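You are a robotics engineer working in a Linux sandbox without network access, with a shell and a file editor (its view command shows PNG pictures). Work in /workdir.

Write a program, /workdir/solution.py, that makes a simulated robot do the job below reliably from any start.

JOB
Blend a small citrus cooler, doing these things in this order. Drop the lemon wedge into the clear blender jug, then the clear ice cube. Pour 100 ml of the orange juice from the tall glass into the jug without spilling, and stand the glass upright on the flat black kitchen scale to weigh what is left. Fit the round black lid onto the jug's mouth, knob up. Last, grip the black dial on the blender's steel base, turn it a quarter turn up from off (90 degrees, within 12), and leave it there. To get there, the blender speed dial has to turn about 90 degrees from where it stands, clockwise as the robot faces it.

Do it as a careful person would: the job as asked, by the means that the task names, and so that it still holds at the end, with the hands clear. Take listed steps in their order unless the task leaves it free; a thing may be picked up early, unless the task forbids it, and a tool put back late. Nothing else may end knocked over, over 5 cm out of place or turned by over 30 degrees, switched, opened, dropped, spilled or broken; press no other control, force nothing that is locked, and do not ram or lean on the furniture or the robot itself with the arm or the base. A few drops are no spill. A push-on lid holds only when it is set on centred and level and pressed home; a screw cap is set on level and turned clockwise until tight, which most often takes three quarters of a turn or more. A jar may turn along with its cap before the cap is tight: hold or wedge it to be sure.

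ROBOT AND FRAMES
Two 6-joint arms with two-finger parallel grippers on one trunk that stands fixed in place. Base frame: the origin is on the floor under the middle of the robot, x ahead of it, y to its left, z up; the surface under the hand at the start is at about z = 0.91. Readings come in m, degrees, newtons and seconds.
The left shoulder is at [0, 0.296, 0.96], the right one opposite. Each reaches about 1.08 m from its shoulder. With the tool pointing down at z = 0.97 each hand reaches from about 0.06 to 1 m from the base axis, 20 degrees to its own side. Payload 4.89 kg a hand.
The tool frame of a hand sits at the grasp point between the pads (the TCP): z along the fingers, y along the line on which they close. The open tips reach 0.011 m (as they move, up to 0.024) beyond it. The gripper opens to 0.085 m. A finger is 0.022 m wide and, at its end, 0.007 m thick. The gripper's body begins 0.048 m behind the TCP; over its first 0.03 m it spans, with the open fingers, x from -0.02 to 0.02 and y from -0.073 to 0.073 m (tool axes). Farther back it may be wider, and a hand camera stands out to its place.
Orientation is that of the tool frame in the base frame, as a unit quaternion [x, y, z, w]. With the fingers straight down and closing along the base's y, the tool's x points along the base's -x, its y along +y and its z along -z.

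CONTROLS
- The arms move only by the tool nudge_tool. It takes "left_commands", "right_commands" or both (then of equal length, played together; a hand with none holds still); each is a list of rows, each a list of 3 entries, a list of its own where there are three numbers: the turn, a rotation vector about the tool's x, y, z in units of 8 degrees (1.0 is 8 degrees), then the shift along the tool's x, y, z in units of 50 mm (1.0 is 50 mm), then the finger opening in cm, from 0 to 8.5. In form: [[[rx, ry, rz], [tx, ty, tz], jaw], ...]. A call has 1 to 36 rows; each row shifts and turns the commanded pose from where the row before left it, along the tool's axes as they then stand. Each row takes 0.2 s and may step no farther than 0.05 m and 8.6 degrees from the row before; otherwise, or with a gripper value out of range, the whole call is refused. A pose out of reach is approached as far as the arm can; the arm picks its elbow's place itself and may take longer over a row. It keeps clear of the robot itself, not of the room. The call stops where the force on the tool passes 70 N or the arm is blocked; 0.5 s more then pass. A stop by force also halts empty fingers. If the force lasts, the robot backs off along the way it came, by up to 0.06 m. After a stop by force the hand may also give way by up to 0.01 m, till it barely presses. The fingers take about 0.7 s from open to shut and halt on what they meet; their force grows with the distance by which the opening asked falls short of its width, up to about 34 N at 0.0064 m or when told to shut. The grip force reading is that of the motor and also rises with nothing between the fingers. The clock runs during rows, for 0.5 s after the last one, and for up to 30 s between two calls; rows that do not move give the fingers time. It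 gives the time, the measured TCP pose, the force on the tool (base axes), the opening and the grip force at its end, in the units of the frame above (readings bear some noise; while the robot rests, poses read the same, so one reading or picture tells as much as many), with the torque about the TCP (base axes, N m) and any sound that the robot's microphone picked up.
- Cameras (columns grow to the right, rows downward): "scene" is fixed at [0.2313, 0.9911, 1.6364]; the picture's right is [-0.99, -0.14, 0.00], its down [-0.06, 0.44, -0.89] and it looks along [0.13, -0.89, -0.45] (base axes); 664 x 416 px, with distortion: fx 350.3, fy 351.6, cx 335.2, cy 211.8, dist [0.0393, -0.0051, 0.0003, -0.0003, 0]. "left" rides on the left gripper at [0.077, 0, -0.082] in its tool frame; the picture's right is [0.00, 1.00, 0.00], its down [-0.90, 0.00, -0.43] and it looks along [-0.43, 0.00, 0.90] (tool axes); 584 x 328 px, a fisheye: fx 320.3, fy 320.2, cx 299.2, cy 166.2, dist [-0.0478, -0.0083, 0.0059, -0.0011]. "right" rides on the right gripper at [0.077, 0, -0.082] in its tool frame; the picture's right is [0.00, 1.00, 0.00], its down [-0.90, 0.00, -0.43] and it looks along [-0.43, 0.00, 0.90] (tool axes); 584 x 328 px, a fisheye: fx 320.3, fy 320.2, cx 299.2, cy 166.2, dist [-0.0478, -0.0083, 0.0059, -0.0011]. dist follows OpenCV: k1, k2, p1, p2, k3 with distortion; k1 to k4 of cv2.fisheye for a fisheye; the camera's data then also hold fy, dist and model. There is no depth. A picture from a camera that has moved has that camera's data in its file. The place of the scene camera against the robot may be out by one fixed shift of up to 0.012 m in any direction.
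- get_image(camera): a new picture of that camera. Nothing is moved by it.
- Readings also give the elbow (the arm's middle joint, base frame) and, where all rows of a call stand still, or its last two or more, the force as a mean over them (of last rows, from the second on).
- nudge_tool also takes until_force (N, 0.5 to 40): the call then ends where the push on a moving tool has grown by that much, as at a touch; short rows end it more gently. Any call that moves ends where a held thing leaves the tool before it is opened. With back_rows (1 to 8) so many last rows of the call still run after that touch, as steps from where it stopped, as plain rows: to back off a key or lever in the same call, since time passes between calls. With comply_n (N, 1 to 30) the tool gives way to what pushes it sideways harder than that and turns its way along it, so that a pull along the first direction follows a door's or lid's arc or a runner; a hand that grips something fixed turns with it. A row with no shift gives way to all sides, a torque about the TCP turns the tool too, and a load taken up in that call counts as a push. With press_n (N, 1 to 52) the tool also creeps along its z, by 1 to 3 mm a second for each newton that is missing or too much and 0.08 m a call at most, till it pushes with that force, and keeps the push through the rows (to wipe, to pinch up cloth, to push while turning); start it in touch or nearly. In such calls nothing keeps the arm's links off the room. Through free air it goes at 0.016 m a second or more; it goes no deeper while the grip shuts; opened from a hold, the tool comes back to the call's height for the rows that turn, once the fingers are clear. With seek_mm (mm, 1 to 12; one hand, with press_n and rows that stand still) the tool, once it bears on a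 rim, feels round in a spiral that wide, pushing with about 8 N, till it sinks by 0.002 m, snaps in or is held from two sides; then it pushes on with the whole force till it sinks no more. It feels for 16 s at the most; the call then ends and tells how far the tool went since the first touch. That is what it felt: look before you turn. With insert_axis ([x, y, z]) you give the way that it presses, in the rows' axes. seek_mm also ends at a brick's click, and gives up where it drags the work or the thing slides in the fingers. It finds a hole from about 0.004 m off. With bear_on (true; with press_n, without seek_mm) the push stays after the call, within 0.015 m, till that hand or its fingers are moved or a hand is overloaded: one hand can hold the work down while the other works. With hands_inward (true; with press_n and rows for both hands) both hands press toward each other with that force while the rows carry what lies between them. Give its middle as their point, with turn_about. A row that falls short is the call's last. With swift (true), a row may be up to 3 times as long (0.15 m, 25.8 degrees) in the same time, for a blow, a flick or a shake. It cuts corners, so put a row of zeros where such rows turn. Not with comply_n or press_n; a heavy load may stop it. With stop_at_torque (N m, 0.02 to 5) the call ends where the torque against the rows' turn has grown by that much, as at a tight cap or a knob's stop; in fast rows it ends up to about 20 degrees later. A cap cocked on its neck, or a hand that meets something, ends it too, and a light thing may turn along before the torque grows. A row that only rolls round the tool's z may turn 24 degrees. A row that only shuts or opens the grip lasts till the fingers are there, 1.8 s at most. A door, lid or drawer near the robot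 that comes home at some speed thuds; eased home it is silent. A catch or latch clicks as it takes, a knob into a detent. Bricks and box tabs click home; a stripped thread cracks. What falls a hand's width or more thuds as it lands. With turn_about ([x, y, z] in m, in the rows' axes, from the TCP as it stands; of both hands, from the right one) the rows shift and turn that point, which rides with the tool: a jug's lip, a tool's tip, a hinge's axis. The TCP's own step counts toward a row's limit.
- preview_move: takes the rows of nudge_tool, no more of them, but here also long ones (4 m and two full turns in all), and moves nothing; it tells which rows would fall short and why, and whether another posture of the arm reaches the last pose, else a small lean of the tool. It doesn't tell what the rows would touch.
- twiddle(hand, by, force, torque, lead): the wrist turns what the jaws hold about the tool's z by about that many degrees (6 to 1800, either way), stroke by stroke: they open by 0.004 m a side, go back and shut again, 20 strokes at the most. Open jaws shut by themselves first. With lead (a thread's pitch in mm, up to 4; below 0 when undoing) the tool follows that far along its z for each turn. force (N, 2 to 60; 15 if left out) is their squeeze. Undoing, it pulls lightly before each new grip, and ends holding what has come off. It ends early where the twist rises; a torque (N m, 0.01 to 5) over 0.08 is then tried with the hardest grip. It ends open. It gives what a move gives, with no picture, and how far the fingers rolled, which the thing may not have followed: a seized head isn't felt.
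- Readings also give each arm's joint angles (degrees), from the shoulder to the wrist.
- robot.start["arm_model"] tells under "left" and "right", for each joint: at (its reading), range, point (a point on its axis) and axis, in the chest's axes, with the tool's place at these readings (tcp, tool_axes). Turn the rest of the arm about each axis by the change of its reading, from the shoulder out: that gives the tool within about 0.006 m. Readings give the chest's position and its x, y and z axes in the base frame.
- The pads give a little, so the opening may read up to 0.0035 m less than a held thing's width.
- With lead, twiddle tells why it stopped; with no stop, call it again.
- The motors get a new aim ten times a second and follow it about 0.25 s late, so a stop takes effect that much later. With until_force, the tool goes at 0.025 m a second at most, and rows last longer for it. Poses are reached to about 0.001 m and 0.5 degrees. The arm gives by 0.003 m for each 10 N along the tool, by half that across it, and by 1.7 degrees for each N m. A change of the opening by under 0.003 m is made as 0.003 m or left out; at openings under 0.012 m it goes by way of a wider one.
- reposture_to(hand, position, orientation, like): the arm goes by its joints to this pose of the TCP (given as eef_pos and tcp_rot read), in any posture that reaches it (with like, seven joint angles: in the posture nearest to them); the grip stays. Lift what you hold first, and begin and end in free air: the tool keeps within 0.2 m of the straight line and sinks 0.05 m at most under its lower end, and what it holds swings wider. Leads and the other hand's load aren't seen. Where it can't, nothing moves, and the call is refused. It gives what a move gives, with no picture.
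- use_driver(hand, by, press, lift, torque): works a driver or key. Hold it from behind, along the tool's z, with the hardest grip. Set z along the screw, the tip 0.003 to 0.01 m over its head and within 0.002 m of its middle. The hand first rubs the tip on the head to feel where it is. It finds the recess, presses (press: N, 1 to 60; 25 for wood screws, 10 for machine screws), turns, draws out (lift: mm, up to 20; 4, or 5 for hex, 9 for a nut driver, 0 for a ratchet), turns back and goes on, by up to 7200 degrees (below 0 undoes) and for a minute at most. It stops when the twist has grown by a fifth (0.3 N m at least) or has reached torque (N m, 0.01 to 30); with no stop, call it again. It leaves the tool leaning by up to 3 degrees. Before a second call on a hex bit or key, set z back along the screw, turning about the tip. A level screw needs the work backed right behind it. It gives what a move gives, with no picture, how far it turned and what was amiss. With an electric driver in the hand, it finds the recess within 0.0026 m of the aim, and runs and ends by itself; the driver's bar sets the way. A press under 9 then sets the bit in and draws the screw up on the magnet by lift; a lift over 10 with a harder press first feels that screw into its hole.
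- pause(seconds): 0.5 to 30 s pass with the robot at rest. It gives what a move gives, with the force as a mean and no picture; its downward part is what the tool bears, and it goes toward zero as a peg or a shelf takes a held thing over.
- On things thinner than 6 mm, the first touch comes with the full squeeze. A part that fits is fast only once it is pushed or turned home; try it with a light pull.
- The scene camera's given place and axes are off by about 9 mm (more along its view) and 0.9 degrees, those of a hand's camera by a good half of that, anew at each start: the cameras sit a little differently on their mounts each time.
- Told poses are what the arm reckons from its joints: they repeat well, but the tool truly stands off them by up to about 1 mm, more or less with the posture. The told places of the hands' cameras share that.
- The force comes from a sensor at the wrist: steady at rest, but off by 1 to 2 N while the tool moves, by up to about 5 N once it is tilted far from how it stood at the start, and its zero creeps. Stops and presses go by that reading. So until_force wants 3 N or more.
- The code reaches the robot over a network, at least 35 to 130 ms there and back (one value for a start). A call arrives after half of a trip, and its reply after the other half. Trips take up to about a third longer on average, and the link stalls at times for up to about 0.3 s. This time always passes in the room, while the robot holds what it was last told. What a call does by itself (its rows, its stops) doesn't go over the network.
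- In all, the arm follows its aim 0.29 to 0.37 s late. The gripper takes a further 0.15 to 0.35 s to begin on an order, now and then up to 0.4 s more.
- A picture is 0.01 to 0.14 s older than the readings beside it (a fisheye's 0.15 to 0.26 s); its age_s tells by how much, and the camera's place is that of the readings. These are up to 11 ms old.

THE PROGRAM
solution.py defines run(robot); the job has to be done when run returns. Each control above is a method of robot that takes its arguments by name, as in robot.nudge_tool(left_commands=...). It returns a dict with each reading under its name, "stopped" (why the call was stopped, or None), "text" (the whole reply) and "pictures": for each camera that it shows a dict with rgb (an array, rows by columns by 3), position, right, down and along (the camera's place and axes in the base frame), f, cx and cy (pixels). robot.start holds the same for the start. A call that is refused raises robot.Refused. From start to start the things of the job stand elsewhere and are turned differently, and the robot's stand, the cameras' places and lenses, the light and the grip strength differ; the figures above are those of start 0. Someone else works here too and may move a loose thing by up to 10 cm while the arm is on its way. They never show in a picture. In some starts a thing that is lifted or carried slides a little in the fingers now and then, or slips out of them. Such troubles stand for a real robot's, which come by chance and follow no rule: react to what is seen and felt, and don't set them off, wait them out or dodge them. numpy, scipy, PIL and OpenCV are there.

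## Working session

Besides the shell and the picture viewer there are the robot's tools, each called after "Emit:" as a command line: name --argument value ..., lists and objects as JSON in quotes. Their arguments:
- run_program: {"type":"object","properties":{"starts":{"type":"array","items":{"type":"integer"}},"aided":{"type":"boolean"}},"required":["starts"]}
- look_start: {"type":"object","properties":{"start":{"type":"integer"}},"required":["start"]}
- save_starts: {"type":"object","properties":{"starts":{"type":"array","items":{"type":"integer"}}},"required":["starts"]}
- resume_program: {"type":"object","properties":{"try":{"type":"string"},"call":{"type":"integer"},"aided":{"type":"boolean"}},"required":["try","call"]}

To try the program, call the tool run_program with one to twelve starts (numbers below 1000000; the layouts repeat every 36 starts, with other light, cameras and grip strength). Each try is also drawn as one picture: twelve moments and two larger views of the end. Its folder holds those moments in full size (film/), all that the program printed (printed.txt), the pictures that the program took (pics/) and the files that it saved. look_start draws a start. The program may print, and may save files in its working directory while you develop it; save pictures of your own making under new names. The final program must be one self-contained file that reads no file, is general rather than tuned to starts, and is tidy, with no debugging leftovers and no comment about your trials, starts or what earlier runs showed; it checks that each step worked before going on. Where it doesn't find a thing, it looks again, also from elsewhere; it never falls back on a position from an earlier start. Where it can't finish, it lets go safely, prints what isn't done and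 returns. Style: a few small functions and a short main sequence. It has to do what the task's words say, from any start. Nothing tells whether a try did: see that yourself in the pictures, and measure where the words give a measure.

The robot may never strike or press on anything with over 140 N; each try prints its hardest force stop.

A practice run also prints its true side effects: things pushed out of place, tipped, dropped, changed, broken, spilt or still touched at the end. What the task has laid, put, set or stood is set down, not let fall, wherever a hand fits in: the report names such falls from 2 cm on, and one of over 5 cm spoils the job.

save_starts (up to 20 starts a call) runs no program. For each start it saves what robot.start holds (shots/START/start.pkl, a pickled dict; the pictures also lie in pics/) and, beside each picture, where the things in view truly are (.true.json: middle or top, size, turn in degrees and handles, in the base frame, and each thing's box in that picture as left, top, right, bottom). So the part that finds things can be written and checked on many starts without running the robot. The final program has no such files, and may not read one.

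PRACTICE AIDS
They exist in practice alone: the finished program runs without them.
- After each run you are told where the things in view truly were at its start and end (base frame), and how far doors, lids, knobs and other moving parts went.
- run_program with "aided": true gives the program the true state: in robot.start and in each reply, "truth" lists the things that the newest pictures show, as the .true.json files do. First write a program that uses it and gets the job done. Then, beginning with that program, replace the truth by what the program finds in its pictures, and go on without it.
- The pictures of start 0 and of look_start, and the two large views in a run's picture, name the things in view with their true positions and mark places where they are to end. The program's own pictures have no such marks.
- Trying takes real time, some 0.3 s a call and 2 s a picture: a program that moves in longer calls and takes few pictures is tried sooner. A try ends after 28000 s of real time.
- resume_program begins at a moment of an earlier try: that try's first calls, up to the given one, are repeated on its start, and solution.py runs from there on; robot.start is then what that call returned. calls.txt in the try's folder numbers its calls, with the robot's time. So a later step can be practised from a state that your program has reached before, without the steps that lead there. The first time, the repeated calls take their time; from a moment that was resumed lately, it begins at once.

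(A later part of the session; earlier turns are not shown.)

View /workdir/dev/v.png

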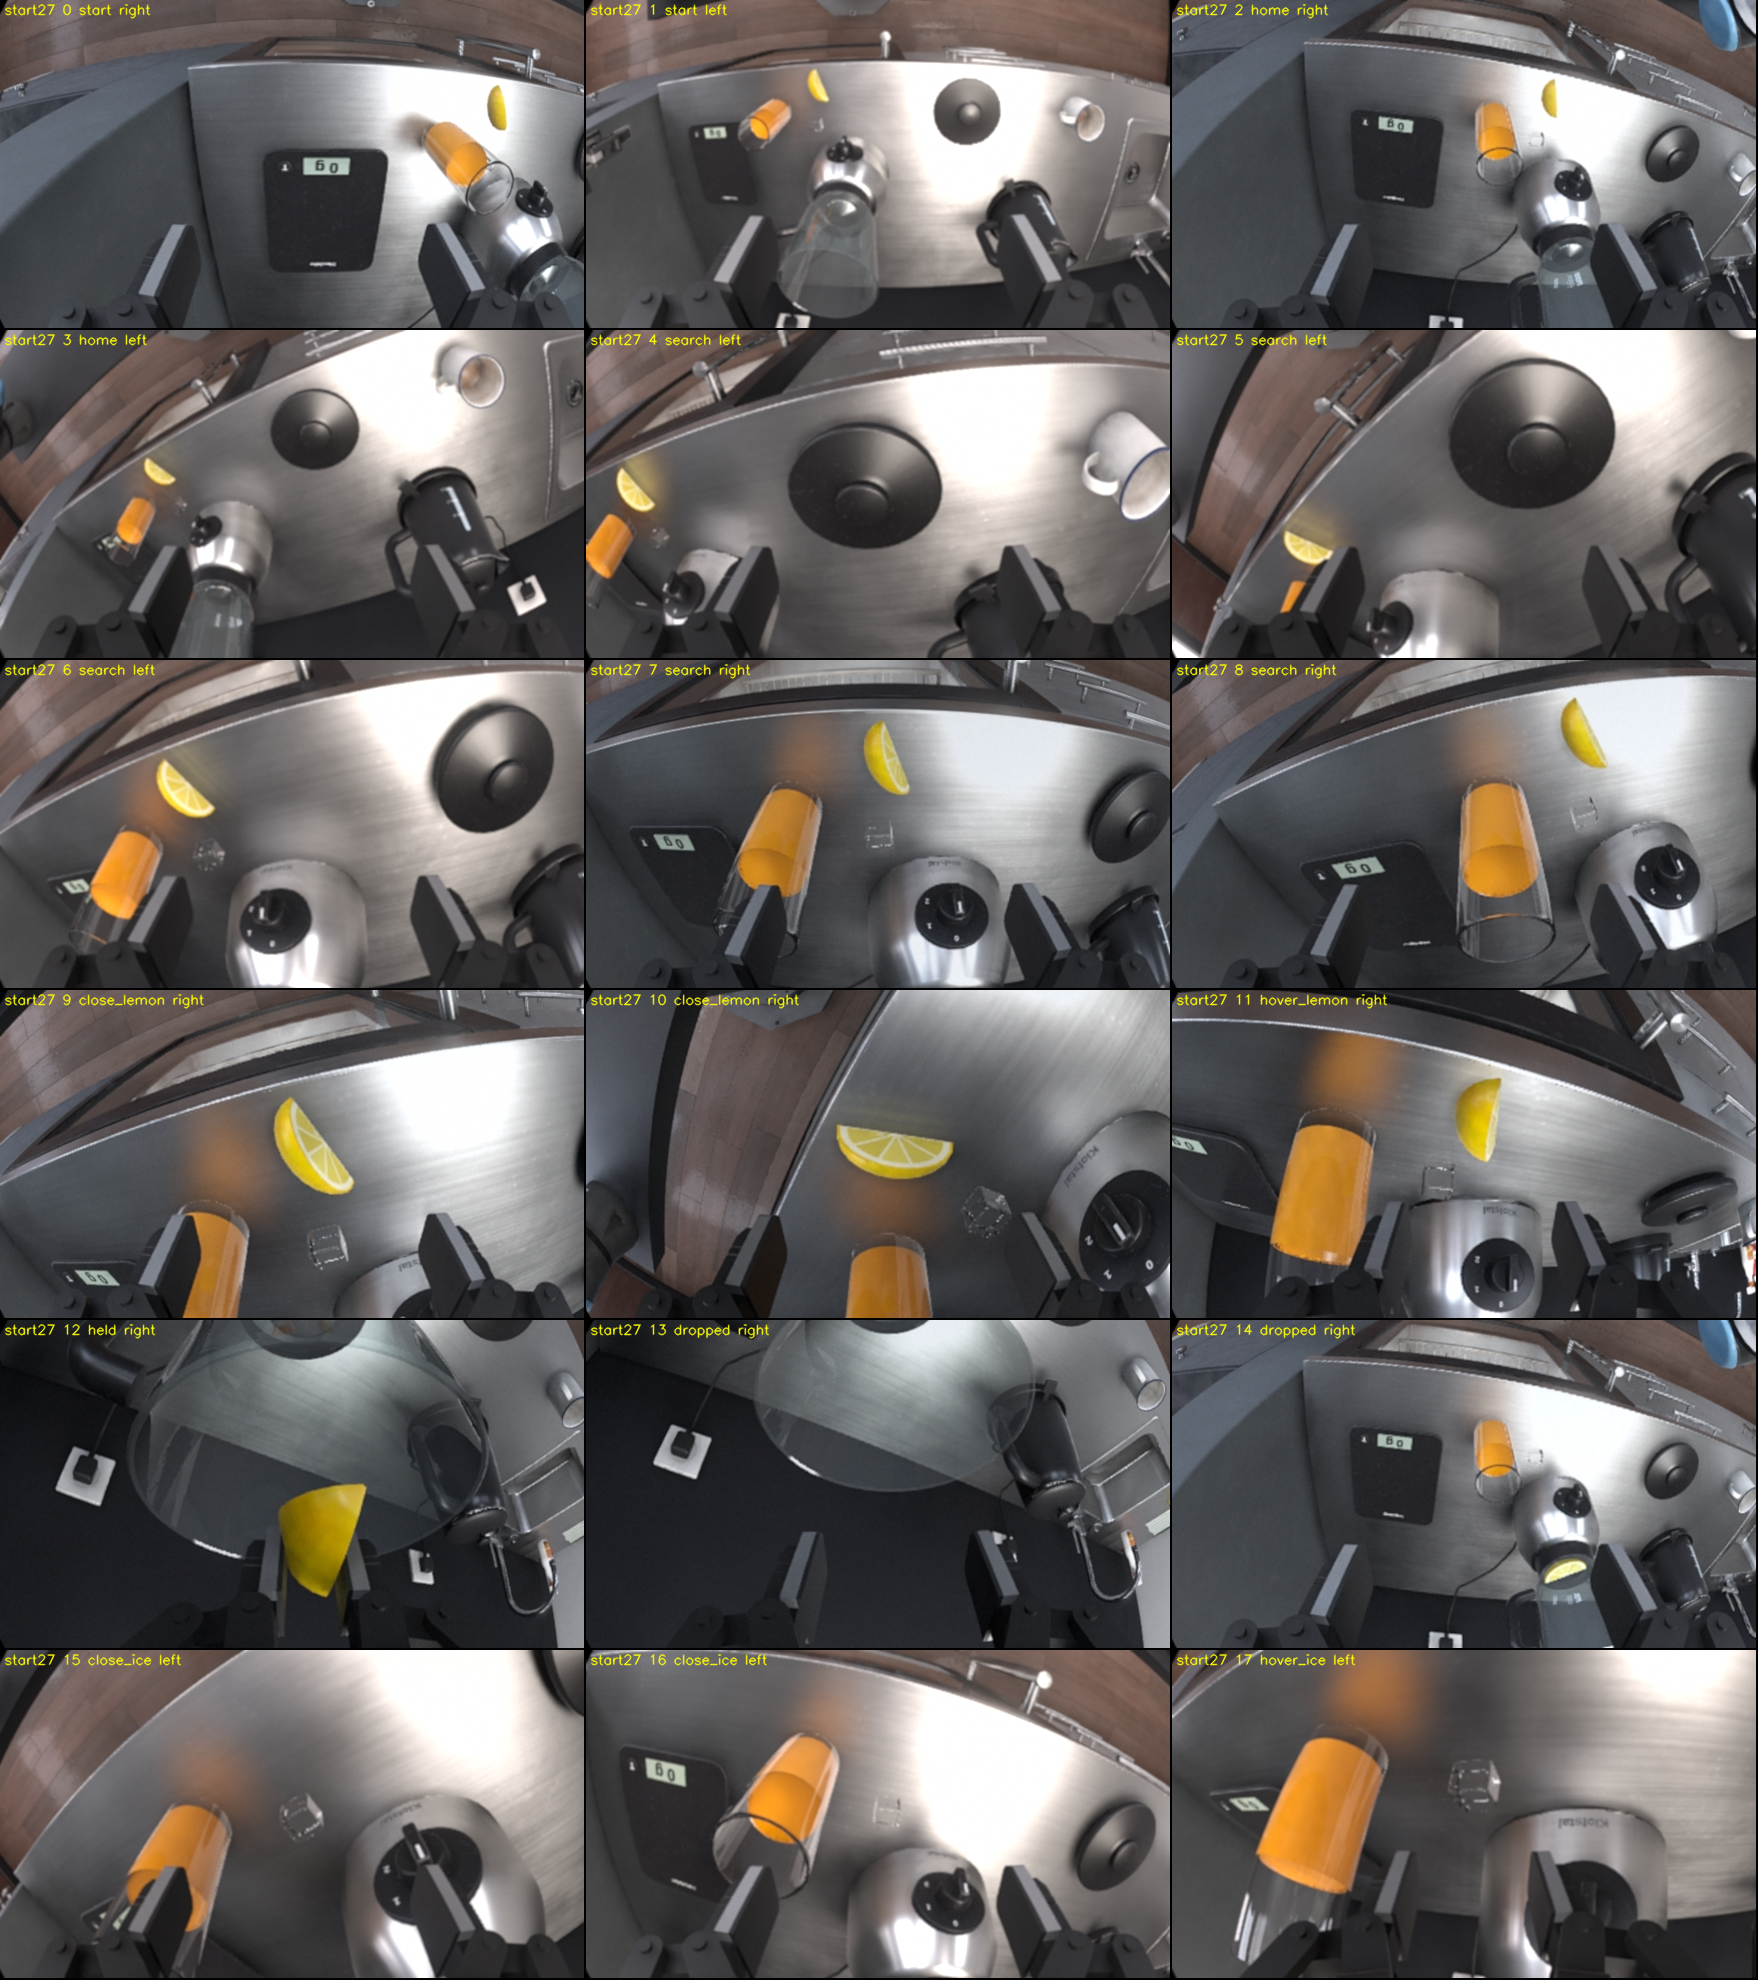

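View /workdir/dev/v2.png

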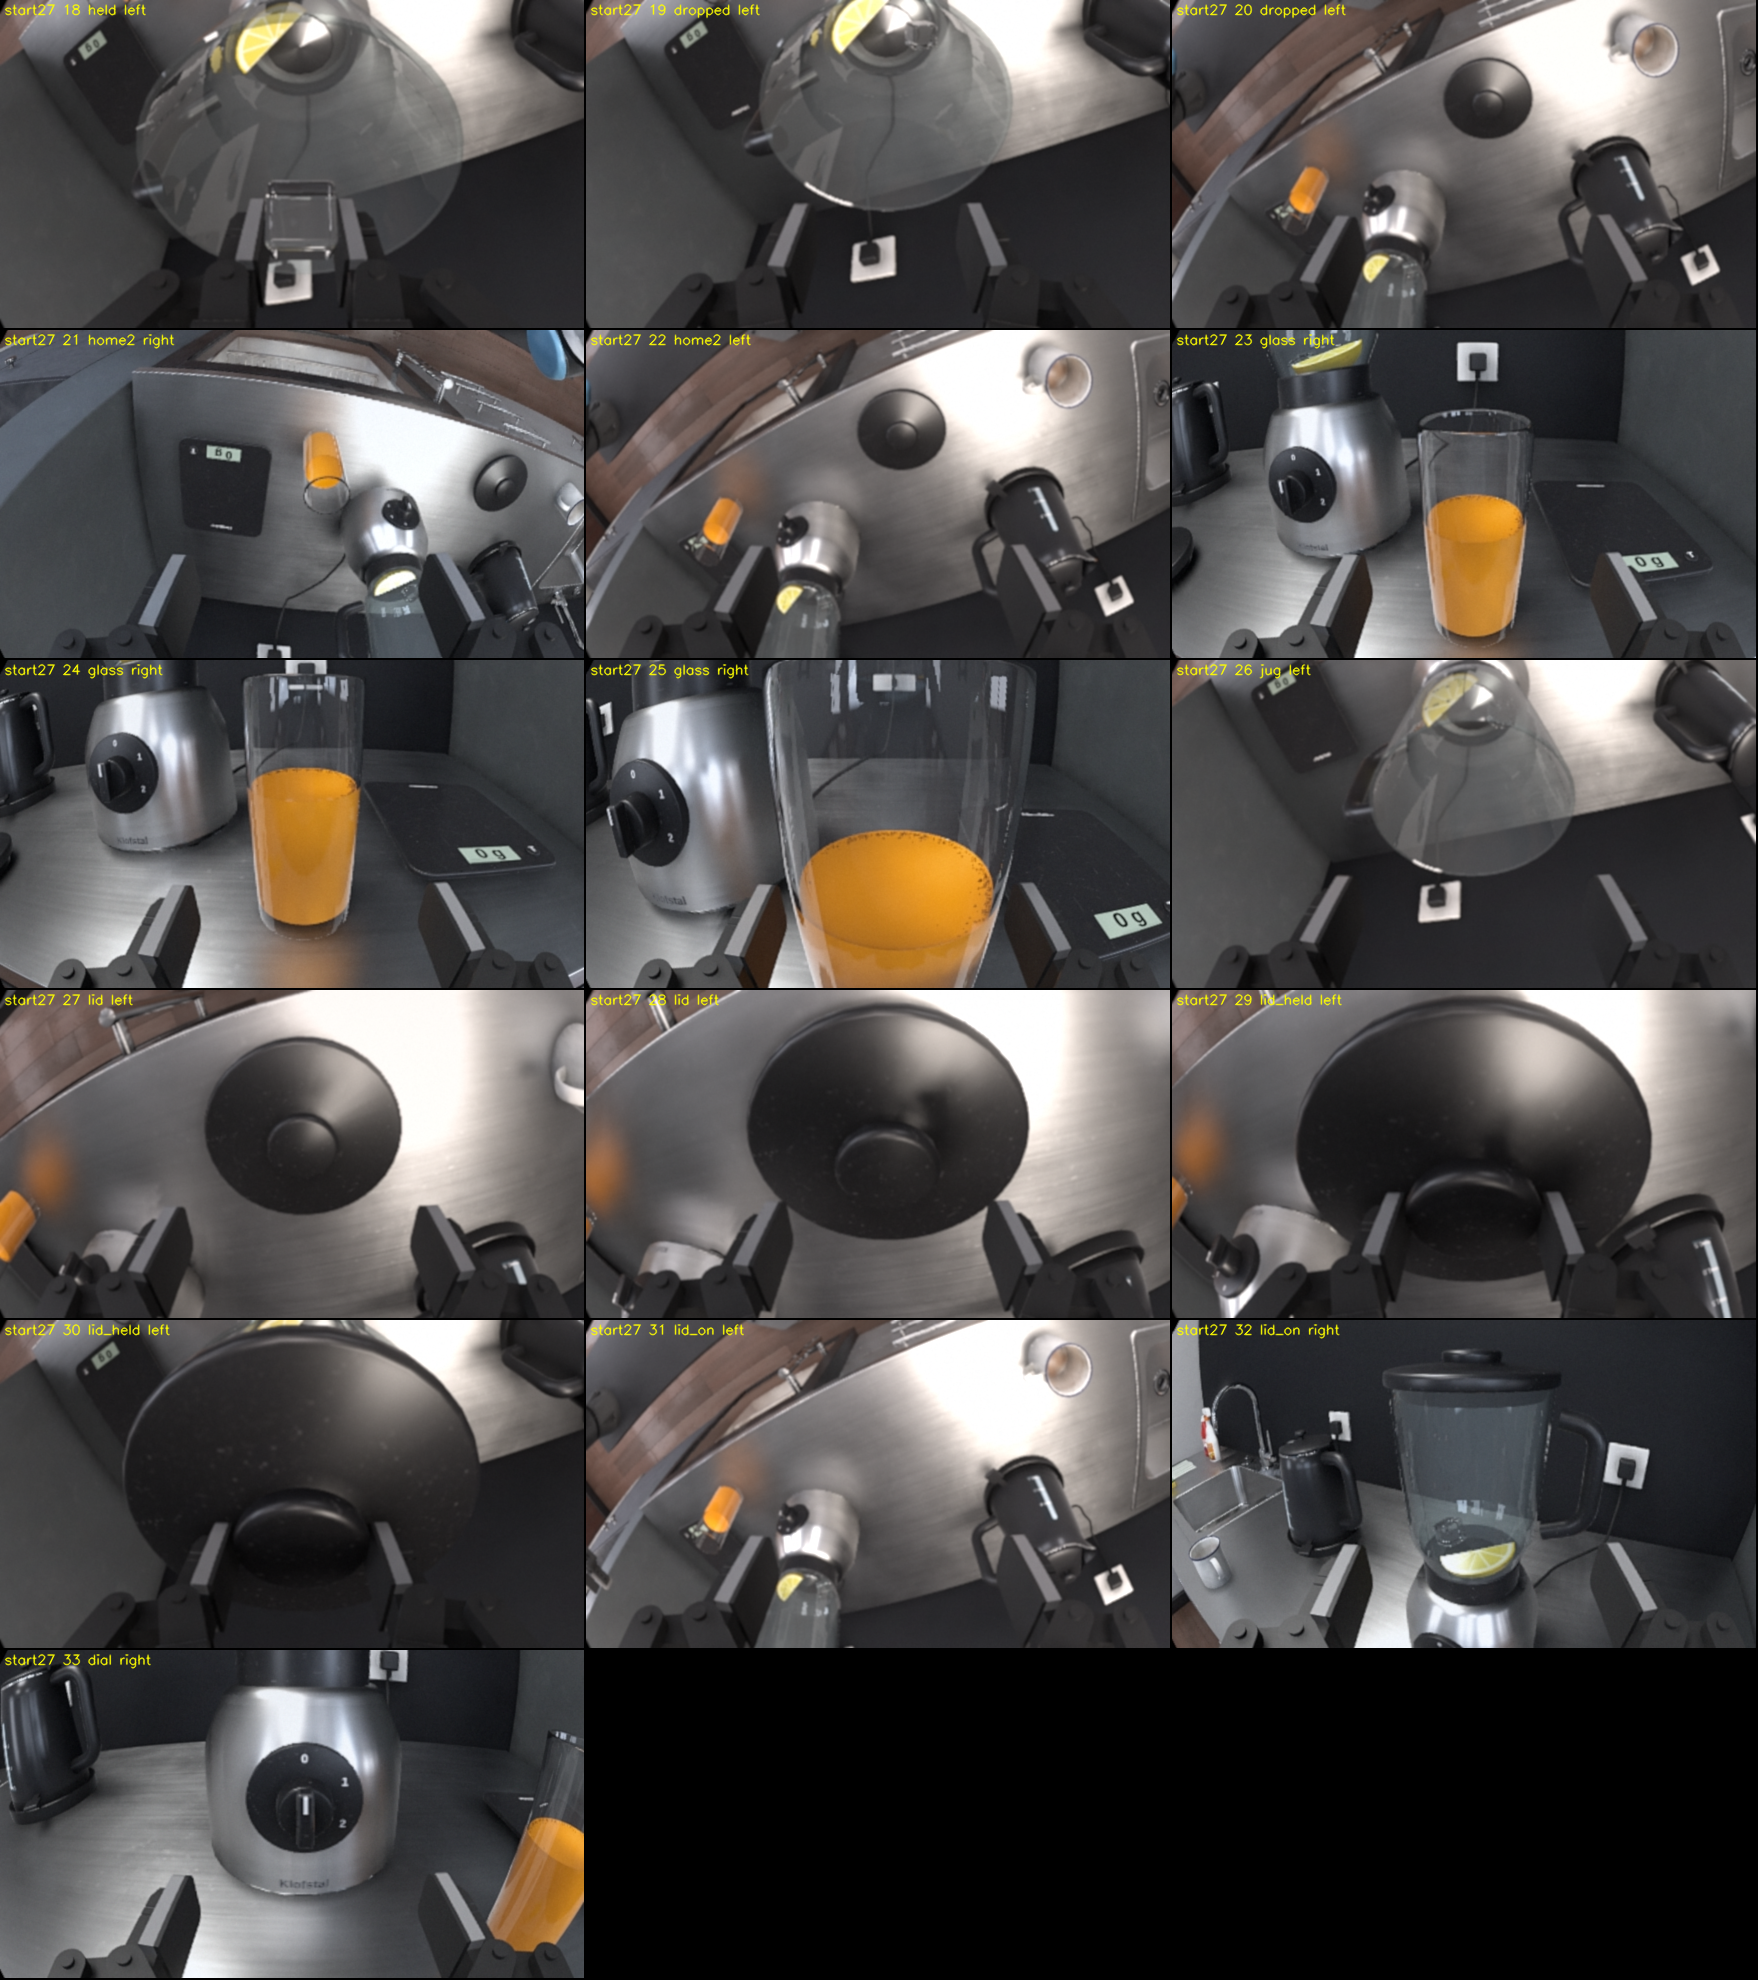

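Emit:
run_program --starts '[373,369,368,371,384,376,361,362,391,367,390,378]' --aided true

```text
start 373: the program ran to its end; ended at 2 s after 1 calls; force stops 0; side effects: none; picture: runs/009_start373/film.png
truly, at the start (base frame, m): lemon wedge middle [0.604, -0.015, 0.918]; blender jug middle [0.55, 0.095, 1.163], turned -90.0 degrees; ice cube middle [0.551, 0.315, 0.922], turned -149.0 degrees; tall glass middle [0.49, -0.05, 0.985], turned -90.0 degrees; kitchen scale pan top [0.546, -0.2, 0.928], turned -90.0 degrees; blender lid middle [0.373, 0.356, 0.929], turned -7.0 degrees; blender speed dial middle [0.457, 0.12, 0.995], turned to 0.0 degrees (shut 0.0, open 120.0); kitchen scale middle [0.528, -0.2, 0.919], turned -90.0 degrees; blender cord middle [0.78, 0.02, 0.949]; kitchen scale tare button middle [0.442, -0.255, 0.929], slid to -0.0 (shut 0.0, open 0.002); blender middle [0.55, 0.12, 0.985], turned -90.0 degrees; blender plug middle [0.917, -0.05, 1.08], turned -90.0 degrees
truly, at the end (base frame, m): lemon wedge middle [0.604, -0.015, 0.918]; blender jug middle [0.55, 0.095, 1.163], turned -90.0 degrees; ice cube middle [0.551, 0.315, 0.922], turned -149.0 degrees; tall glass middle [0.49, -0.05, 0.985], turned -90.0 degrees; kitchen scale pan top [0.546, -0.2, 0.928], turned -90.0 degrees; blender lid middle [0.373, 0.356, 0.929], turned -7.0 degrees; blender speed dial middle [0.457, 0.12, 0.995], turned to 0.0 degrees (shut 0.0, open 120.0); kitchen scale middle [0.528, -0.2, 0.919], turned -90.0 degrees; kitchen scale tare button middle [0.442, -0.255, 0.929], slid to -0.0 (shut 0.0, open 0.002); blender drive middle [0.55, 0.12, 1.056], turned to 0.0 degrees (shut 0.0, open 180.0); blender middle [0.55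, 0.12, 0.985], turned -90.0 degrees; blender cord middle [0.78, 0.02, 0.949]; blender plug middle [0.917, -0.05, 1.08], turned -90.0 degrees
truly, parts that move: blender speed dial turns from 0 (shut) to 120 (open) degrees: 0 at the start, 0 to 0 on the way, 0 at the end; kitchen scale tare button slides from 0 (shut) to 2 (open) mm: -0 at the start, -0 to -0 on the way, -0 at the end; blender drive turns from 0 (shut) to 180 (open) degrees: 0 at the start, 0 to 0 on the way, 0 at the end
   > 1.6 ['the right forearm leant on something, up to 41 N', 'stops so far: 1', 'stopped in row 6 (right hand): the arm was blocked; the commanded pose is now the measured one']
TROUBLE the right hand did not get where it was sent (stopped in row 6 (right hand): the arm was blocked; the commanded pose is now the measured one)

start 369: the program ran to its end; ended at 121 s after 91 calls; force stops 0; side effects: none; picture: runs/009_start369/film.png
truly, at the start (base frame, m): lemon wedge middle [0.621, -0.138, 0.918]; blender jug middle [0.6, -0.005, 1.163], turned -90.0 degrees; ice cube middle [0.424, 0.207, 0.922], turned 68.0 degrees; tall glass middle [0.458, -0.053, 0.985], turned -139.0 degrees; kitchen scale pan top [0.596, -0.3, 0.928], turned -90.0 degrees; blender lid middle [0.471, 0.357, 0.929], turned -55.0 degrees; blender speed dial middle [0.507, 0.02, 0.995], turned to 0.0 degrees (shut 0.0, open 120.0); kitchen scale tare button middle [0.492, -0.355, 0.929], slid to -0.0 (shut 0.0, open 0.002); kitchen scale middle [0.578, -0.3, 0.919], turned -90.0 degrees; blender drive middle [0.6, 0.02, 1.056], turned to 0.0 degrees (shut 0.0, open 180.0); blender middle [0.6, 0.02, 0.985], turned -90.0 degrees
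truly, at the end (base frame, m): lemon wedge middle [0.597, -0.011, 1.102]; blender jug middle [0.6, -0.005, 1.163], turned -90.0 degrees; ice cube middle [0.578, 0.047, 1.099], turned 123.0 degrees; tall glass middle [0.458, -0.053, 0.985], turned -139.0 degrees; kitchen scale pan top [0.596, -0.3, 0.928], turned -90.0 degrees; blender lid middle [0.599, 0.021, 1.272], turned -50.0 degrees; blender speed dial middle [0.507, 0.02, 0.995], turned to 0.0 degrees (shut 0.0, open 120.0); blender middle [0.6, 0.02, 0.985], turned -90.0 degrees; kitchen scale middle [0.578, -0.3, 0.919], turned -90.0 degrees; kitchen scale tare button middle [0.492, -0.355, 0.929], slid to -0.0 (shut 0.0, open 0.002); kettle switch middle [0.621, 0.383, 0.948], turned to 0.0 degrees (shut 0.0, open 14.0); blender cord middle [0.83, -0.08, 0.949]
truly, parts that move: blender speed dial turns from 0 (shut) to 120 (open) degrees: 0 at the start, 0 to 0 on the way, 0 at the end; kitchen scale tare button slides from 0 (shut) to 2 (open) mm: -0 at the start, -0 to -0 on the way, -0 at the end; blender drive turns from 0 (shut) to 180 (open) degrees: 0 at the start, 0 to 0 on the way, -0 at the end; kettle switch turns from 0 (shut) to 14 (open) degrees: 0 at the start, 0 to 0 on the way, 0 at the end; kettle lid turns from 0 (shut) to 82 (open) degrees: -0 at the start, -0 to -0 on the way, -0 at the end; top sink unit drawer slides from 0 (shut) to 475 (open) mm: 0 at the start, 0 to 0 on the way, 0 at the end; second sink unit drawer slides from 0 (shut) to 475 (open) mm: 0 at the start, 0 to 0 on the way, 0 at the end
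search 0.27 -10 50 0.33
search 0.16 -40 50 0.33
search 0.04 -15 50 0.33
search -0.06 0 50 0.33
search -0.18 -15 50 0.33
   view (15, 45, 0.2) 0.82
   view (60, 58, 0.2) 0.9
lemon wedge right clear 0.027 0.056 [ 0.617 -0.141  0.938] [ 0.33  0.23 -0.91] [-0.75 -0.52 -0.41] 23.9
   hit False gap 0.0188 [ 0.6173 -0.1412  0.9382] [0.2, 0.7, 1.1]
   lifted 0.0184
   over the jug 0.0184
   > 40.6 ['heard: thud']
   after [0.597, -0.01, 1.102] 45.5
   view (-15, 58, 0.2) 0.65
   view (-60, 58, 0.2) 0.76
ice cube left clear 0.034 0.056 [0.424 0.207 0.935] [ 0. -0. -1.] [-0.93  0.37 -0.  ] 51.2
   hit False gap 0.0248 [0.4241 0.2067 0.9358] [-0.3, 0.5, 0.4]
   lifted 0.0248
   over the jug 0.0248
   > 69.0 ['heard: thud']
   after [0.578, 0.047, 1.099] 74.7
glass 10 [-1.    -1.     0.018  0.024  0.031  0.039  0.048  0.056  0.049]
   view (-30, 45, 0.21) 0.75
lid -30 [0.007 0.007 0.017 0.036 0.053 0.048 0.049 0.054 0.063]
   view (-30, 58, 0.22) 0.69
   gap 0.0516
   > 110.3 ['stopped in row 1 (left hand): the force on the tool changed by as much as was asked; the commanded pose now li']
   touch True [-0.0002  0.0004  0.0007]
   lid {'name': 'blender lid', 'centre': [0.599, 0.021, 1.272], 'size': [0.148, 0.144, 0.039], 'yaw': -50.0, 'tilt': 0, 'foot_top_z': [1.253, 1.292], 'handles': [[0.599, 0.021, 1.286]]}
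end 121.1

start 368: the program ran to its end; ended at 123 s after 91 calls; force stops 0; side effects: none; picture: runs/009_start368/film.png
truly, at the start (base frame, m): lemon wedge middle [0.34, -0.012, 0.918]; blender jug middle [0.55, 0.045, 1.163], turned -90.0 degrees; ice cube middle [0.537, 0.203, 0.922], turned -43.0 degrees; tall glass middle [0.46, -0.108, 0.985], turned 80.0 degrees; kitchen scale pan top [0.546, -0.25, 0.928], turned -90.0 degrees; blender lid middle [0.383, 0.27, 0.929], turned 180.0 degrees; blender speed dial middle [0.457, 0.07, 0.995], turned to 0.0 degrees (shut 0.0, open 120.0); kitchen scale tare button middle [0.442, -0.305, 0.929], slid to -0.0 (shut 0.0, open 0.002); kitchen scale middle [0.528, -0.25, 0.919], turned -90.0 degrees; blender drive middle [0.55, 0.07, 1.056], turned to 0.0 degrees (shut 0.0, open 180.0); blender middle [0.55, 0.07, 0.985], turned -90.0 degrees
truly, at the end (base frame, m): lemon wedge middle [0.528, 0.096, 1.099]; blender jug middle [0.55, 0.045, 1.163], turned -90.0 degrees; ice cube middle [0.542, 0.036, 1.099], turned 165.0 degrees; tall glass middle [0.46, -0.108, 0.985], turned 80.0 degrees; blender lid middle [0.55, 0.07, 1.272], turned -173.0 degrees; blender speed dial middle [0.457, 0.07, 0.995], turned to 0.0 degrees (shut 0.0, open 120.0); blender middle [0.55, 0.07, 0.985], turned -90.0 degrees; kitchen scale middle [0.528, -0.25, 0.919], turned -90.0 degrees; kitchen scale tare button middle [0.442, -0.305, 0.929], slid to -0.0 (shut 0.0, open 0.002); kettle switch middle [0.571, 0.433, 0.948], turned to 0.0 degrees (shut 0.0, open 14.0); blender cord middle [0.78, -0.03, 0.949]; kettle lid middle [0.669, 0.485, 1.125], turned to -0.0 degrees (shut 0.0, open 82.0)
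truly, parts that move: blender speed dial turns from 0 (shut) to 120 (open) degrees: 0 at the start, 0 to 0 on the way, 0 at the end; kitchen scale tare button slides from 0 (shut) to 2 (open) mm: -0 at the start, -0 to -0 on the way, -0 at the end; blender drive turns from 0 (shut) to 180 (open) degrees: 0 at the start, 0 to 0 on the way, -0 at the end; kettle lid turns from 0 (shut) to 82 (open) degrees: -0 at the start, -0 to -0 on the way, -0 at the end; kettle switch turns from 0 (shut) to 14 (open) degrees: 0 at the start, 0 to 0 on the way, 0 at the end; top sink unit drawer slides from 0 (shut) to 475 (open) mm: 0 at the start, 0 to 0 on the way, 0 at the end; bottle cooler door turns from 0 (shut) to 112 (open) degrees: 0 at the start, 0 to 0 on the way, 0 at the end; second sink unit drawer slides from 0 (shut) to 475 (open) mm: 0 at the start, 0 to 0 on the way, 0 at the end
search 0.27 -10 50 0.33
search 0.16 -40 50 0.33
search 0.04 -15 50 0.33
search -0.06 0 50 0.33
search -0.18 -15 50 0.33
   view (-15, 58, 0.2) 0.65
   view (-60, 58, 0.2) 0.76
lemon wedge right clear 0.065 0.056 [ 0.34  -0.012  0.935] [ 0.  0. -1.] [-0.97 -0.24 -0.  ] 22.6
   hit False gap 0.0191 [ 0.3403 -0.0122  0.936 ] [0.0, -0.1, 1.2]
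   lifted 0.0188
   over the jug 0.0188
   > 39.9 ['heard: thud']
   after [0.528, 0.096, 1.099] 45.3
   view (-45, 58, 0.2) 0.71
   view (-90, 58, 0.2) 0.86
ice cube left clear 0.021 0.056 [0.536 0.205 0.937] [ 0.12 -0.17 -0.98] [-0.56  0.8  -0.21] 51.2
   hit False gap 0.0248 [0.5357 0.205  0.9376] [-1.1, -0.5, 0.4]
   lifted 0.0248
   over the jug 0.0248
   > 69.5 ['heard: thud']
   after [0.542, 0.036, 1.099] 74.9
glass 0 [-1.    -1.     0.034  0.032  0.029  0.029  0.023 -1.    -1.   ]
   view (-30, 58, 0.21) 0.68
lid -30 [0.124 0.125 0.124 0.133 0.147 0.138 0.126 0.114 0.105]
   view (-30, 58, 0.22) 0.69
   gap 0.0521
   > 112.7 ['stopped in row 1 (left hand): the force on the tool changed by as much as was asked; the commanded pose now li']
   touch True [-0.0002  0.0003  0.0009]
   lid {'name': 'blender lid', 'centre': [0.55, 0.07, 1.272], 'size': [0.148, 0.144, 0.039], 'yaw': -173.0, 'tilt': 0, 'foot_top_z': [1.253, 1.292], 'handles': [[0.55, 0.07, 1.286]]}
end 122.9

start 371: the program ran to its end; ended at 130 s after 91 calls; force stops 0; side effects: none; picture: runs/009_start371/film.png
truly, at the start (base frame, m): lemon wedge middle [0.42, -0.041, 0.918]; blender jug middle [0.6, 0.095, 1.163], turned -90.0 degrees; ice cube middle [0.599, 0.304, 0.922], turned 124.0 degrees; tall glass middle [0.584, -0.059, 0.985], turned -170.0 degrees; kitchen scale pan top [0.596, -0.2, 0.928], turned -90.0 degrees; blender lid middle [0.48, 0.25, 0.929], turned -90.0 degrees; blender speed dial middle [0.507, 0.12, 0.995], turned to 0.0 degrees (shut 0.0, open 120.0); kitchen scale tare button middle [0.492, -0.255, 0.929], slid to -0.0 (shut 0.0, open 0.002); kitchen scale middle [0.578, -0.2, 0.919], turned -90.0 degrees
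truly, at the end (base frame, m): lemon wedge middle [0.595, 0.15, 1.101]; blender jug middle [0.6, 0.095, 1.163], turned -90.0 degrees; ice cube middle [0.634, 0.123, 1.099], turned 6.0 degrees; tall glass middle [0.584, -0.059, 0.985], turned -170.0 degrees; kitchen scale pan top [0.596, -0.2, 0.928], turned -90.0 degrees; blender lid middle [0.6, 0.12, 1.272], turned -92.0 degrees; blender speed dial middle [0.507, 0.12, 0.995], turned to 0.0 degrees (shut 0.0, open 120.0); blender middle [0.6, 0.12, 0.985], turned -90.0 degrees; kitchen scale middle [0.578, -0.2, 0.919], turned -90.0 degrees; kitchen scale tare button middle [0.492, -0.255, 0.929], slid to -0.0 (shut 0.0, open 0.002); kettle switch middle [0.621, 0.483, 0.948], turned to 0.0 degrees (shut 0.0, open 14.0); blender cord middle [0.83, 0.02, 0.949]
truly, parts that move: blender speed dial turns from 0 (shut) to 120 (open) degrees: 0 at the start, 0 to 0 on the way, 0 at the end; kitchen scale tare button slides from 0 (shut) to 2 (open) mm: -0 at the start, -0 to -0 on the way, -0 at the end; kettle switch turns from 0 (shut) to 14 (open) degrees: 0 at the start, 0 to 0 on the way, 0 at the end; kettle lid turns from 0 (shut) to 82 (open) degrees: -0 at the start, -0 to -0 on the way, -0 at the end; top sink unit drawer slides from 0 (shut) to 475 (open) mm: 0 at the start, 0 to 0 on the way, 0 at the end; bottle cooler door turns from 0 (shut) to 112 (open) degrees: 0 at the start, 0 to 0 on the way, 0 at the end; second sink unit drawer slides from 0 (shut) to 475 (open) mm: 0 at the start, 0 to 0 on the way, 0 at the end; blender drive turns from 0 (shut) to 180 (open) degrees: -0 at the start, -0 to -0 on the way, -0 at the end
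search 0.27 -10 50 0.33
search 0.16 -40 50 0.33
search 0.04 -15 50 0.33
search -0.06 0 50 0.33
search -0.18 -15 50 0.33
   view (-15, 58, 0.2) 0.65
   view (-60, 58, 0.2) 0.76
lemon wedge left clear 0.055 0.056 [ 0.42  -0.041  0.935] [ 0. -0. -1.] [-0.71  0.71 -0.  ] 24.8
   hit False gap 0.0212 [ 0.4206 -0.0412  0.9355] [-0.4, -0.4, 1.3]
   lifted 0.0208
   over the jug 0.0208
   > 42.7 ['heard: thud']
   after [0.595, 0.15, 1.101] 48.3
   view (-15, 58, 0.2) 0.65
   view (-60, 58, 0.2) 0.76
ice cube left clear 0.035 0.056 [0.599 0.304 0.935] [ 0.  0. -1.] [-0.83 -0.56 -0.  ] 54.5
   hit False gap 0.0248 [0.5992 0.3038 0.9362] [-0.5, -0.5, 0.1]
   lifted 0.0248
   over the jug 0.0248
   > 74.9 ['heard: thud']
   after [0.634, 0.123, 1.099] 80.5
glass 0 [-1.     0.012  0.022  0.029  0.019  0.01  -0.015 -0.042 -0.042]
   view (-15, 58, 0.21) 0.67
lid -15 [0.051 0.06  0.071 0.077 0.067 0.057 0.046 0.034 0.024]
   view (-15, 58, 0.22) 0.69
   gap 0.0504
   > 118.7 ['stopped in row 1 (left hand): the force on the tool changed by as much as was asked; the commanded pose now li']
   touch True [-0.0002  0.0004  0.005 ]
   lid {'name': 'blender lid', 'centre': [0.6, 0.12, 1.272], 'size': [0.148, 0.144, 0.039], 'yaw': -92.0, 'tilt': 0, 'foot_top_z': [1.253, 1.292], 'handles': [[0.6, 0.12, 1.286]]}
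end 129.4

start 384: the program ran to its end; ended at 132 s after 91 calls; force stops 0; side effects: none; picture: runs/009_start384/film.png
truly, at the start (base frame, m): lemon wedge middle [0.385, -0.251, 0.918]; blender jug middle [0.55, -0.005, 1.163], turned -90.0 degrees; ice cube middle [0.35, 0.258, 0.922], turned 46.0 degrees; tall glass middle [0.49, -0.15, 0.985], turned -90.0 degrees; kitchen scale pan top [0.546, -0.3, 0.928], turned -90.0 degrees; blender lid middle [0.47, 0.244, 0.929], turned 95.0 degrees; blender speed dial middle [0.457, 0.02, 0.995], turned to 0.0 degrees (shut 0.0, open 120.0); kitchen scale middle [0.528, -0.3, 0.919], turned -90.0 degrees; kitchen scale tare button middle [0.442, -0.355, 0.929], slid to -0.0 (shut 0.0, open 0.002); blender drive middle [0.55, 0.02, 1.056], turned to 0.0 degrees (shut 0.0, open 180.0); blender middle [0.55, 0.02, 0.985], turned -90.0 degrees; blender cord middle [0.78, -0.08, 0.949]; blender plug middle [0.917, -0.15, 1.08], turned -90.0 degrees
truly, at the end (base frame, m): lemon wedge middle [0.543, 0.051, 1.095]; blender jug middle [0.55, -0.005, 1.163], turned -90.0 degrees; ice cube middle [0.522, 0.003, 1.098], turned 19.0 degrees; tall glass middle [0.49, -0.15, 0.985], turned -90.0 degrees; kitchen scale pan top [0.546, -0.3, 0.928], turned -90.0 degrees; blender lid middle [0.55, 0.021, 1.272], turned 103.0 degrees; blender speed dial middle [0.457, 0.02, 0.995], turned to 0.0 degrees (shut 0.0, open 120.0); blender middle [0.55, 0.02, 0.985], turned -90.0 degrees; kitchen scale middle [0.528, -0.3, 0.919], turned -90.0 degrees; kitchen scale tare button middle [0.442, -0.355, 0.929], slid to -0.0 (shut 0.0, open 0.002); kettle lid middle [0.669, 0.435, 1.125], turned to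 -0.0 degrees (shut 0.0, open 82.0); kettle switch middle [0.571, 0.383, 0.948], turned to 0.0 degrees (shut 0.0, open 14.0); blender cord middle [0.78, -0.08, 0.949]; enamel mug middle [0.4, 0.535, 0.95], turned -90.0 degrees
truly, parts that move: blender speed dial turns from 0 (shut) to 120 (open) degrees: 0 at the start, 0 to 0 on the way, 0 at the end; kitchen scale tare button slides from 0 (shut) to 2 (open) mm: -0 at the start, -0 to -0 on the way, -0 at the end; blender drive turns from 0 (shut) to 180 (open) degrees: 0 at the start, 0 to 0 on the way, 0 at the end; kettle lid turns from 0 (shut) to 82 (open) degrees: -0 at the start, -0 to -0 on the way, -0 at the end; kettle switch turns from 0 (shut) to 14 (open) degrees: 0 at the start, 0 to 0 on the way, 0 at the end; top sink unit drawer slides from 0 (shut) to 475 (open) mm: 0 at the start, 0 to 0 on the way, 0 at the end; second sink unit drawer slides from 0 (shut) to 475 (open) mm: 0 at the start, 0 to 0 on the way, 0 at the end
search 0.27 -10 50 0.33
search 0.16 -40 50 0.33
search 0.04 -15 50 0.33
search -0.06 0 50 0.33
search -0.18 -15 50 0.33
   view (-15, 58, 0.2) 0.65
   view (-60, 58, 0.2) 0.76
lemon wedge right clear 0.006 0.056 [ 0.38  -0.252  0.944] [ 0.39  0.07 -0.92] [-0.32 -0.92 -0.21] 25.3
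   hit False gap 0.0141 [ 0.3803 -0.2515  0.945 ] [-0.8, 1.3, 2.1]
   lifted 0.0132
   over the jug 0.0123
   > 46.1 ['heard: thud']
   after [0.545, 0.051, 1.096] 51.3
   view (-15, 58, 0.2) 0.65
   view (-60, 58, 0.2) 0.76
ice cube left clear 0.024 0.056 [0.35  0.258 0.935] [ 0. -0. -1.] [-0.85  0.53 -0.  ] 57.3
   hit False gap 0.0249 [0.3494 0.258  0.9354] [-0.1, -0.1, 0.5]
   lifted 0.0249
   over the jug 0.0249
   > 76.1 ['heard: thud, thud']
   after [0.522, 0.003, 1.098] 81.9
glass 0 [-1.     0.026  0.033  0.03   0.028  0.024 -1.    -0.009 -1.   ]
   view (-30, 58, 0.21) 0.67
lid -30 [0.075 0.092 0.087 0.085 0.088 0.095 0.088 0.08  0.075]
   view (-30, 58, 0.22) 0.69
   gap 0.0516
   > 121.2 ['stopped in row 1 (left hand): the force on the tool changed by as much as was asked; the commanded pose now li']
   touch True [-0.0003  0.0007  0.0012]
   lid {'name': 'blender lid', 'centre': [0.55, 0.021, 1.272], 'size': [0.148, 0.144, 0.039], 'yaw': 103.0, 'tilt': 0, 'foot_top_z': [1.253, 1.292], 'handles': [[0.55, 0.021, 1.286]]}
end 132.2

start 376: the program ran to its end; ended at 128 s after 91 calls; force stops 0; side effects: none; picture: runs/009_start376/film.png
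truly, at the start (base frame, m): lemon wedge middle [0.42, -0.215, 0.918]; blender jug middle [0.6, 0.045, 1.163], turned -90.0 degrees; ice cube middle [0.428, 0.082, 0.922], turned -22.0 degrees; tall glass middle [0.54, -0.1, 0.985], turned -90.0 degrees; kitchen scale pan top [0.596, -0.25, 0.928], turned -90.0 degrees; blender lid middle [0.427, 0.258, 0.929], turned 179.0 degrees; blender speed dial middle [0.507, 0.07, 0.995], turned to 0.0 degrees (shut 0.0, open 120.0)
truly, at the end (base frame, m): lemon wedge middle [0.603, 0.039, 1.102]; blender jug middle [0.6, 0.045, 1.163], turned -90.0 degrees; ice cube middle [0.635, 0.069, 1.099], turned -2.0 degrees; tall glass middle [0.54, -0.1, 0.985], turned -90.0 degrees; kitchen scale pan top [0.596, -0.25, 0.928], turned -90.0 degrees; blender lid middle [0.601, 0.07, 1.272], turned 174.0 degrees; blender speed dial middle [0.507, 0.07, 0.995], turned to 0.0 degrees (shut 0.0, open 120.0); blender middle [0.6, 0.07, 0.985], turned -90.0 degrees; kitchen scale middle [0.578, -0.25, 0.919], turned -90.0 degrees; kitchen scale tare button middle [0.492, -0.305, 0.929], slid to -0.0 (shut 0.0, open 0.002); kettle switch middle [0.622, 0.432, 0.948], turned to 0.0 degrees (shut 0.0, open 14.0); blender cord middle [0.83, -0.03, 0.949]
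truly, parts that move: blender speed dial turns from 0 (shut) to 120 (open) degrees: 0 at the start, 0 to 0 on the way, 0 at the end; kettle switch turns from 0 (shut) to 14 (open) degrees: 0 at the start, 0 to 0 on the way, 0 at the end; kettle lid turns from 0 (shut) to 82 (open) degrees: -0 at the start, -0 to -0 on the way, -0 at the end; top sink unit drawer slides from 0 (shut) to 475 (open) mm: 0 at the start, 0 to 0 on the way, 0 at the end; kitchen scale tare button slides from 0 (shut) to 2 (open) mm: -0 at the start, -0 to -0 on the way, -0 at the end; second sink unit drawer slides from 0 (shut) to 475 (open) mm: 0 at the start, 0 to 0 on the way, 0 at the end; blender drive turns from 0 (shut) to 180 (open) degrees: 0 at the start, 0 to 0 on the way, 0 at the end
search 0.27 -10 50 0.33
search 0.16 -40 50 0.33
search 0.04 -15 50 0.33
search -0.06 0 50 0.33
search -0.18 -15 50 0.33
   view (-15, 58, 0.2) 0.65
   view (-60, 58, 0.2) 0.76
lemon wedge right clear 0.014 0.044 [ 0.42  -0.215  0.935] [ 0.  0. -1.] [-0.42 -0.91 -0.  ] 23.5
   hit False gap 0.0196 [ 0.4197 -0.2153  0.936 ] [0.1, -0.3, 1.8]
   lifted 0.0192
   over the jug 0.0192
   > 43.8 ['heard: thud']
   after [0.601, 0.04, 1.102] 49.3
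   view (-15, 58, 0.2) 0.65
   view (-60, 58, 0.2) 0.76
ice cube left clear 0.028 0.056 [0.428 0.082 0.935] [ 0. -0. -1.] [-0.93  0.37 -0.  ] 55.4
   hit False gap 0.0248 [0.4281 0.0818 0.9352] [0.3, -0.4, 0.4]
   lifted 0.0248
   over the jug 0.0248
   > 74.3 ['heard: thud']
   after [0.635, 0.069, 1.099] 80.3
glass 0 [-1.     0.026  0.033  0.03   0.028  0.024  0.015 -0.022 -0.042]
   view (-15, 45, 0.21) 0.75
lid -15 [0.128 0.135 0.14  0.143 0.144 0.134 0.124 0.111 0.101]
   view (-15, 58, 0.22) 0.69
   gap 0.0504
   > 117.2 ['stopped in row 1 (left hand): the force on the tool changed by as much as was asked; the commanded pose now li']
   touch True [-0.0005  0.0002  0.0057]
   lid {'name': 'blender lid', 'centre': [0.601, 0.07, 1.272], 'size': [0.148, 0.144, 0.039], 'yaw': 174.0, 'tilt': 0, 'foot_top_z': [1.253, 1.292], 'handles': [[0.601, 0.07, 1.286]]}
end 127.5

start 361: the program ran to its end; ended at 125 s after 91 calls; force stops 0; side effects: none; picture: runs/009_start361/film.png
truly, at the start (base frame, m): lemon wedge middle [0.402, -0.11, 0.918]; blender jug middle [0.6, -0.005, 1.163], turned -90.0 degrees; ice cube middle [0.435, 0.264, 0.922], turned -87.0 degrees; tall glass middle [0.409, -0.191, 0.985], turned 105.0 degrees; kitchen scale pan top [0.596, -0.3, 0.928], turned -90.0 degrees; blender lid middle [0.426, 0.376, 0.929], turned 79.0 degrees; blender speed dial middle [0.507, 0.02, 0.995], turned to 0.0 degrees (shut 0.0, open 120.0)
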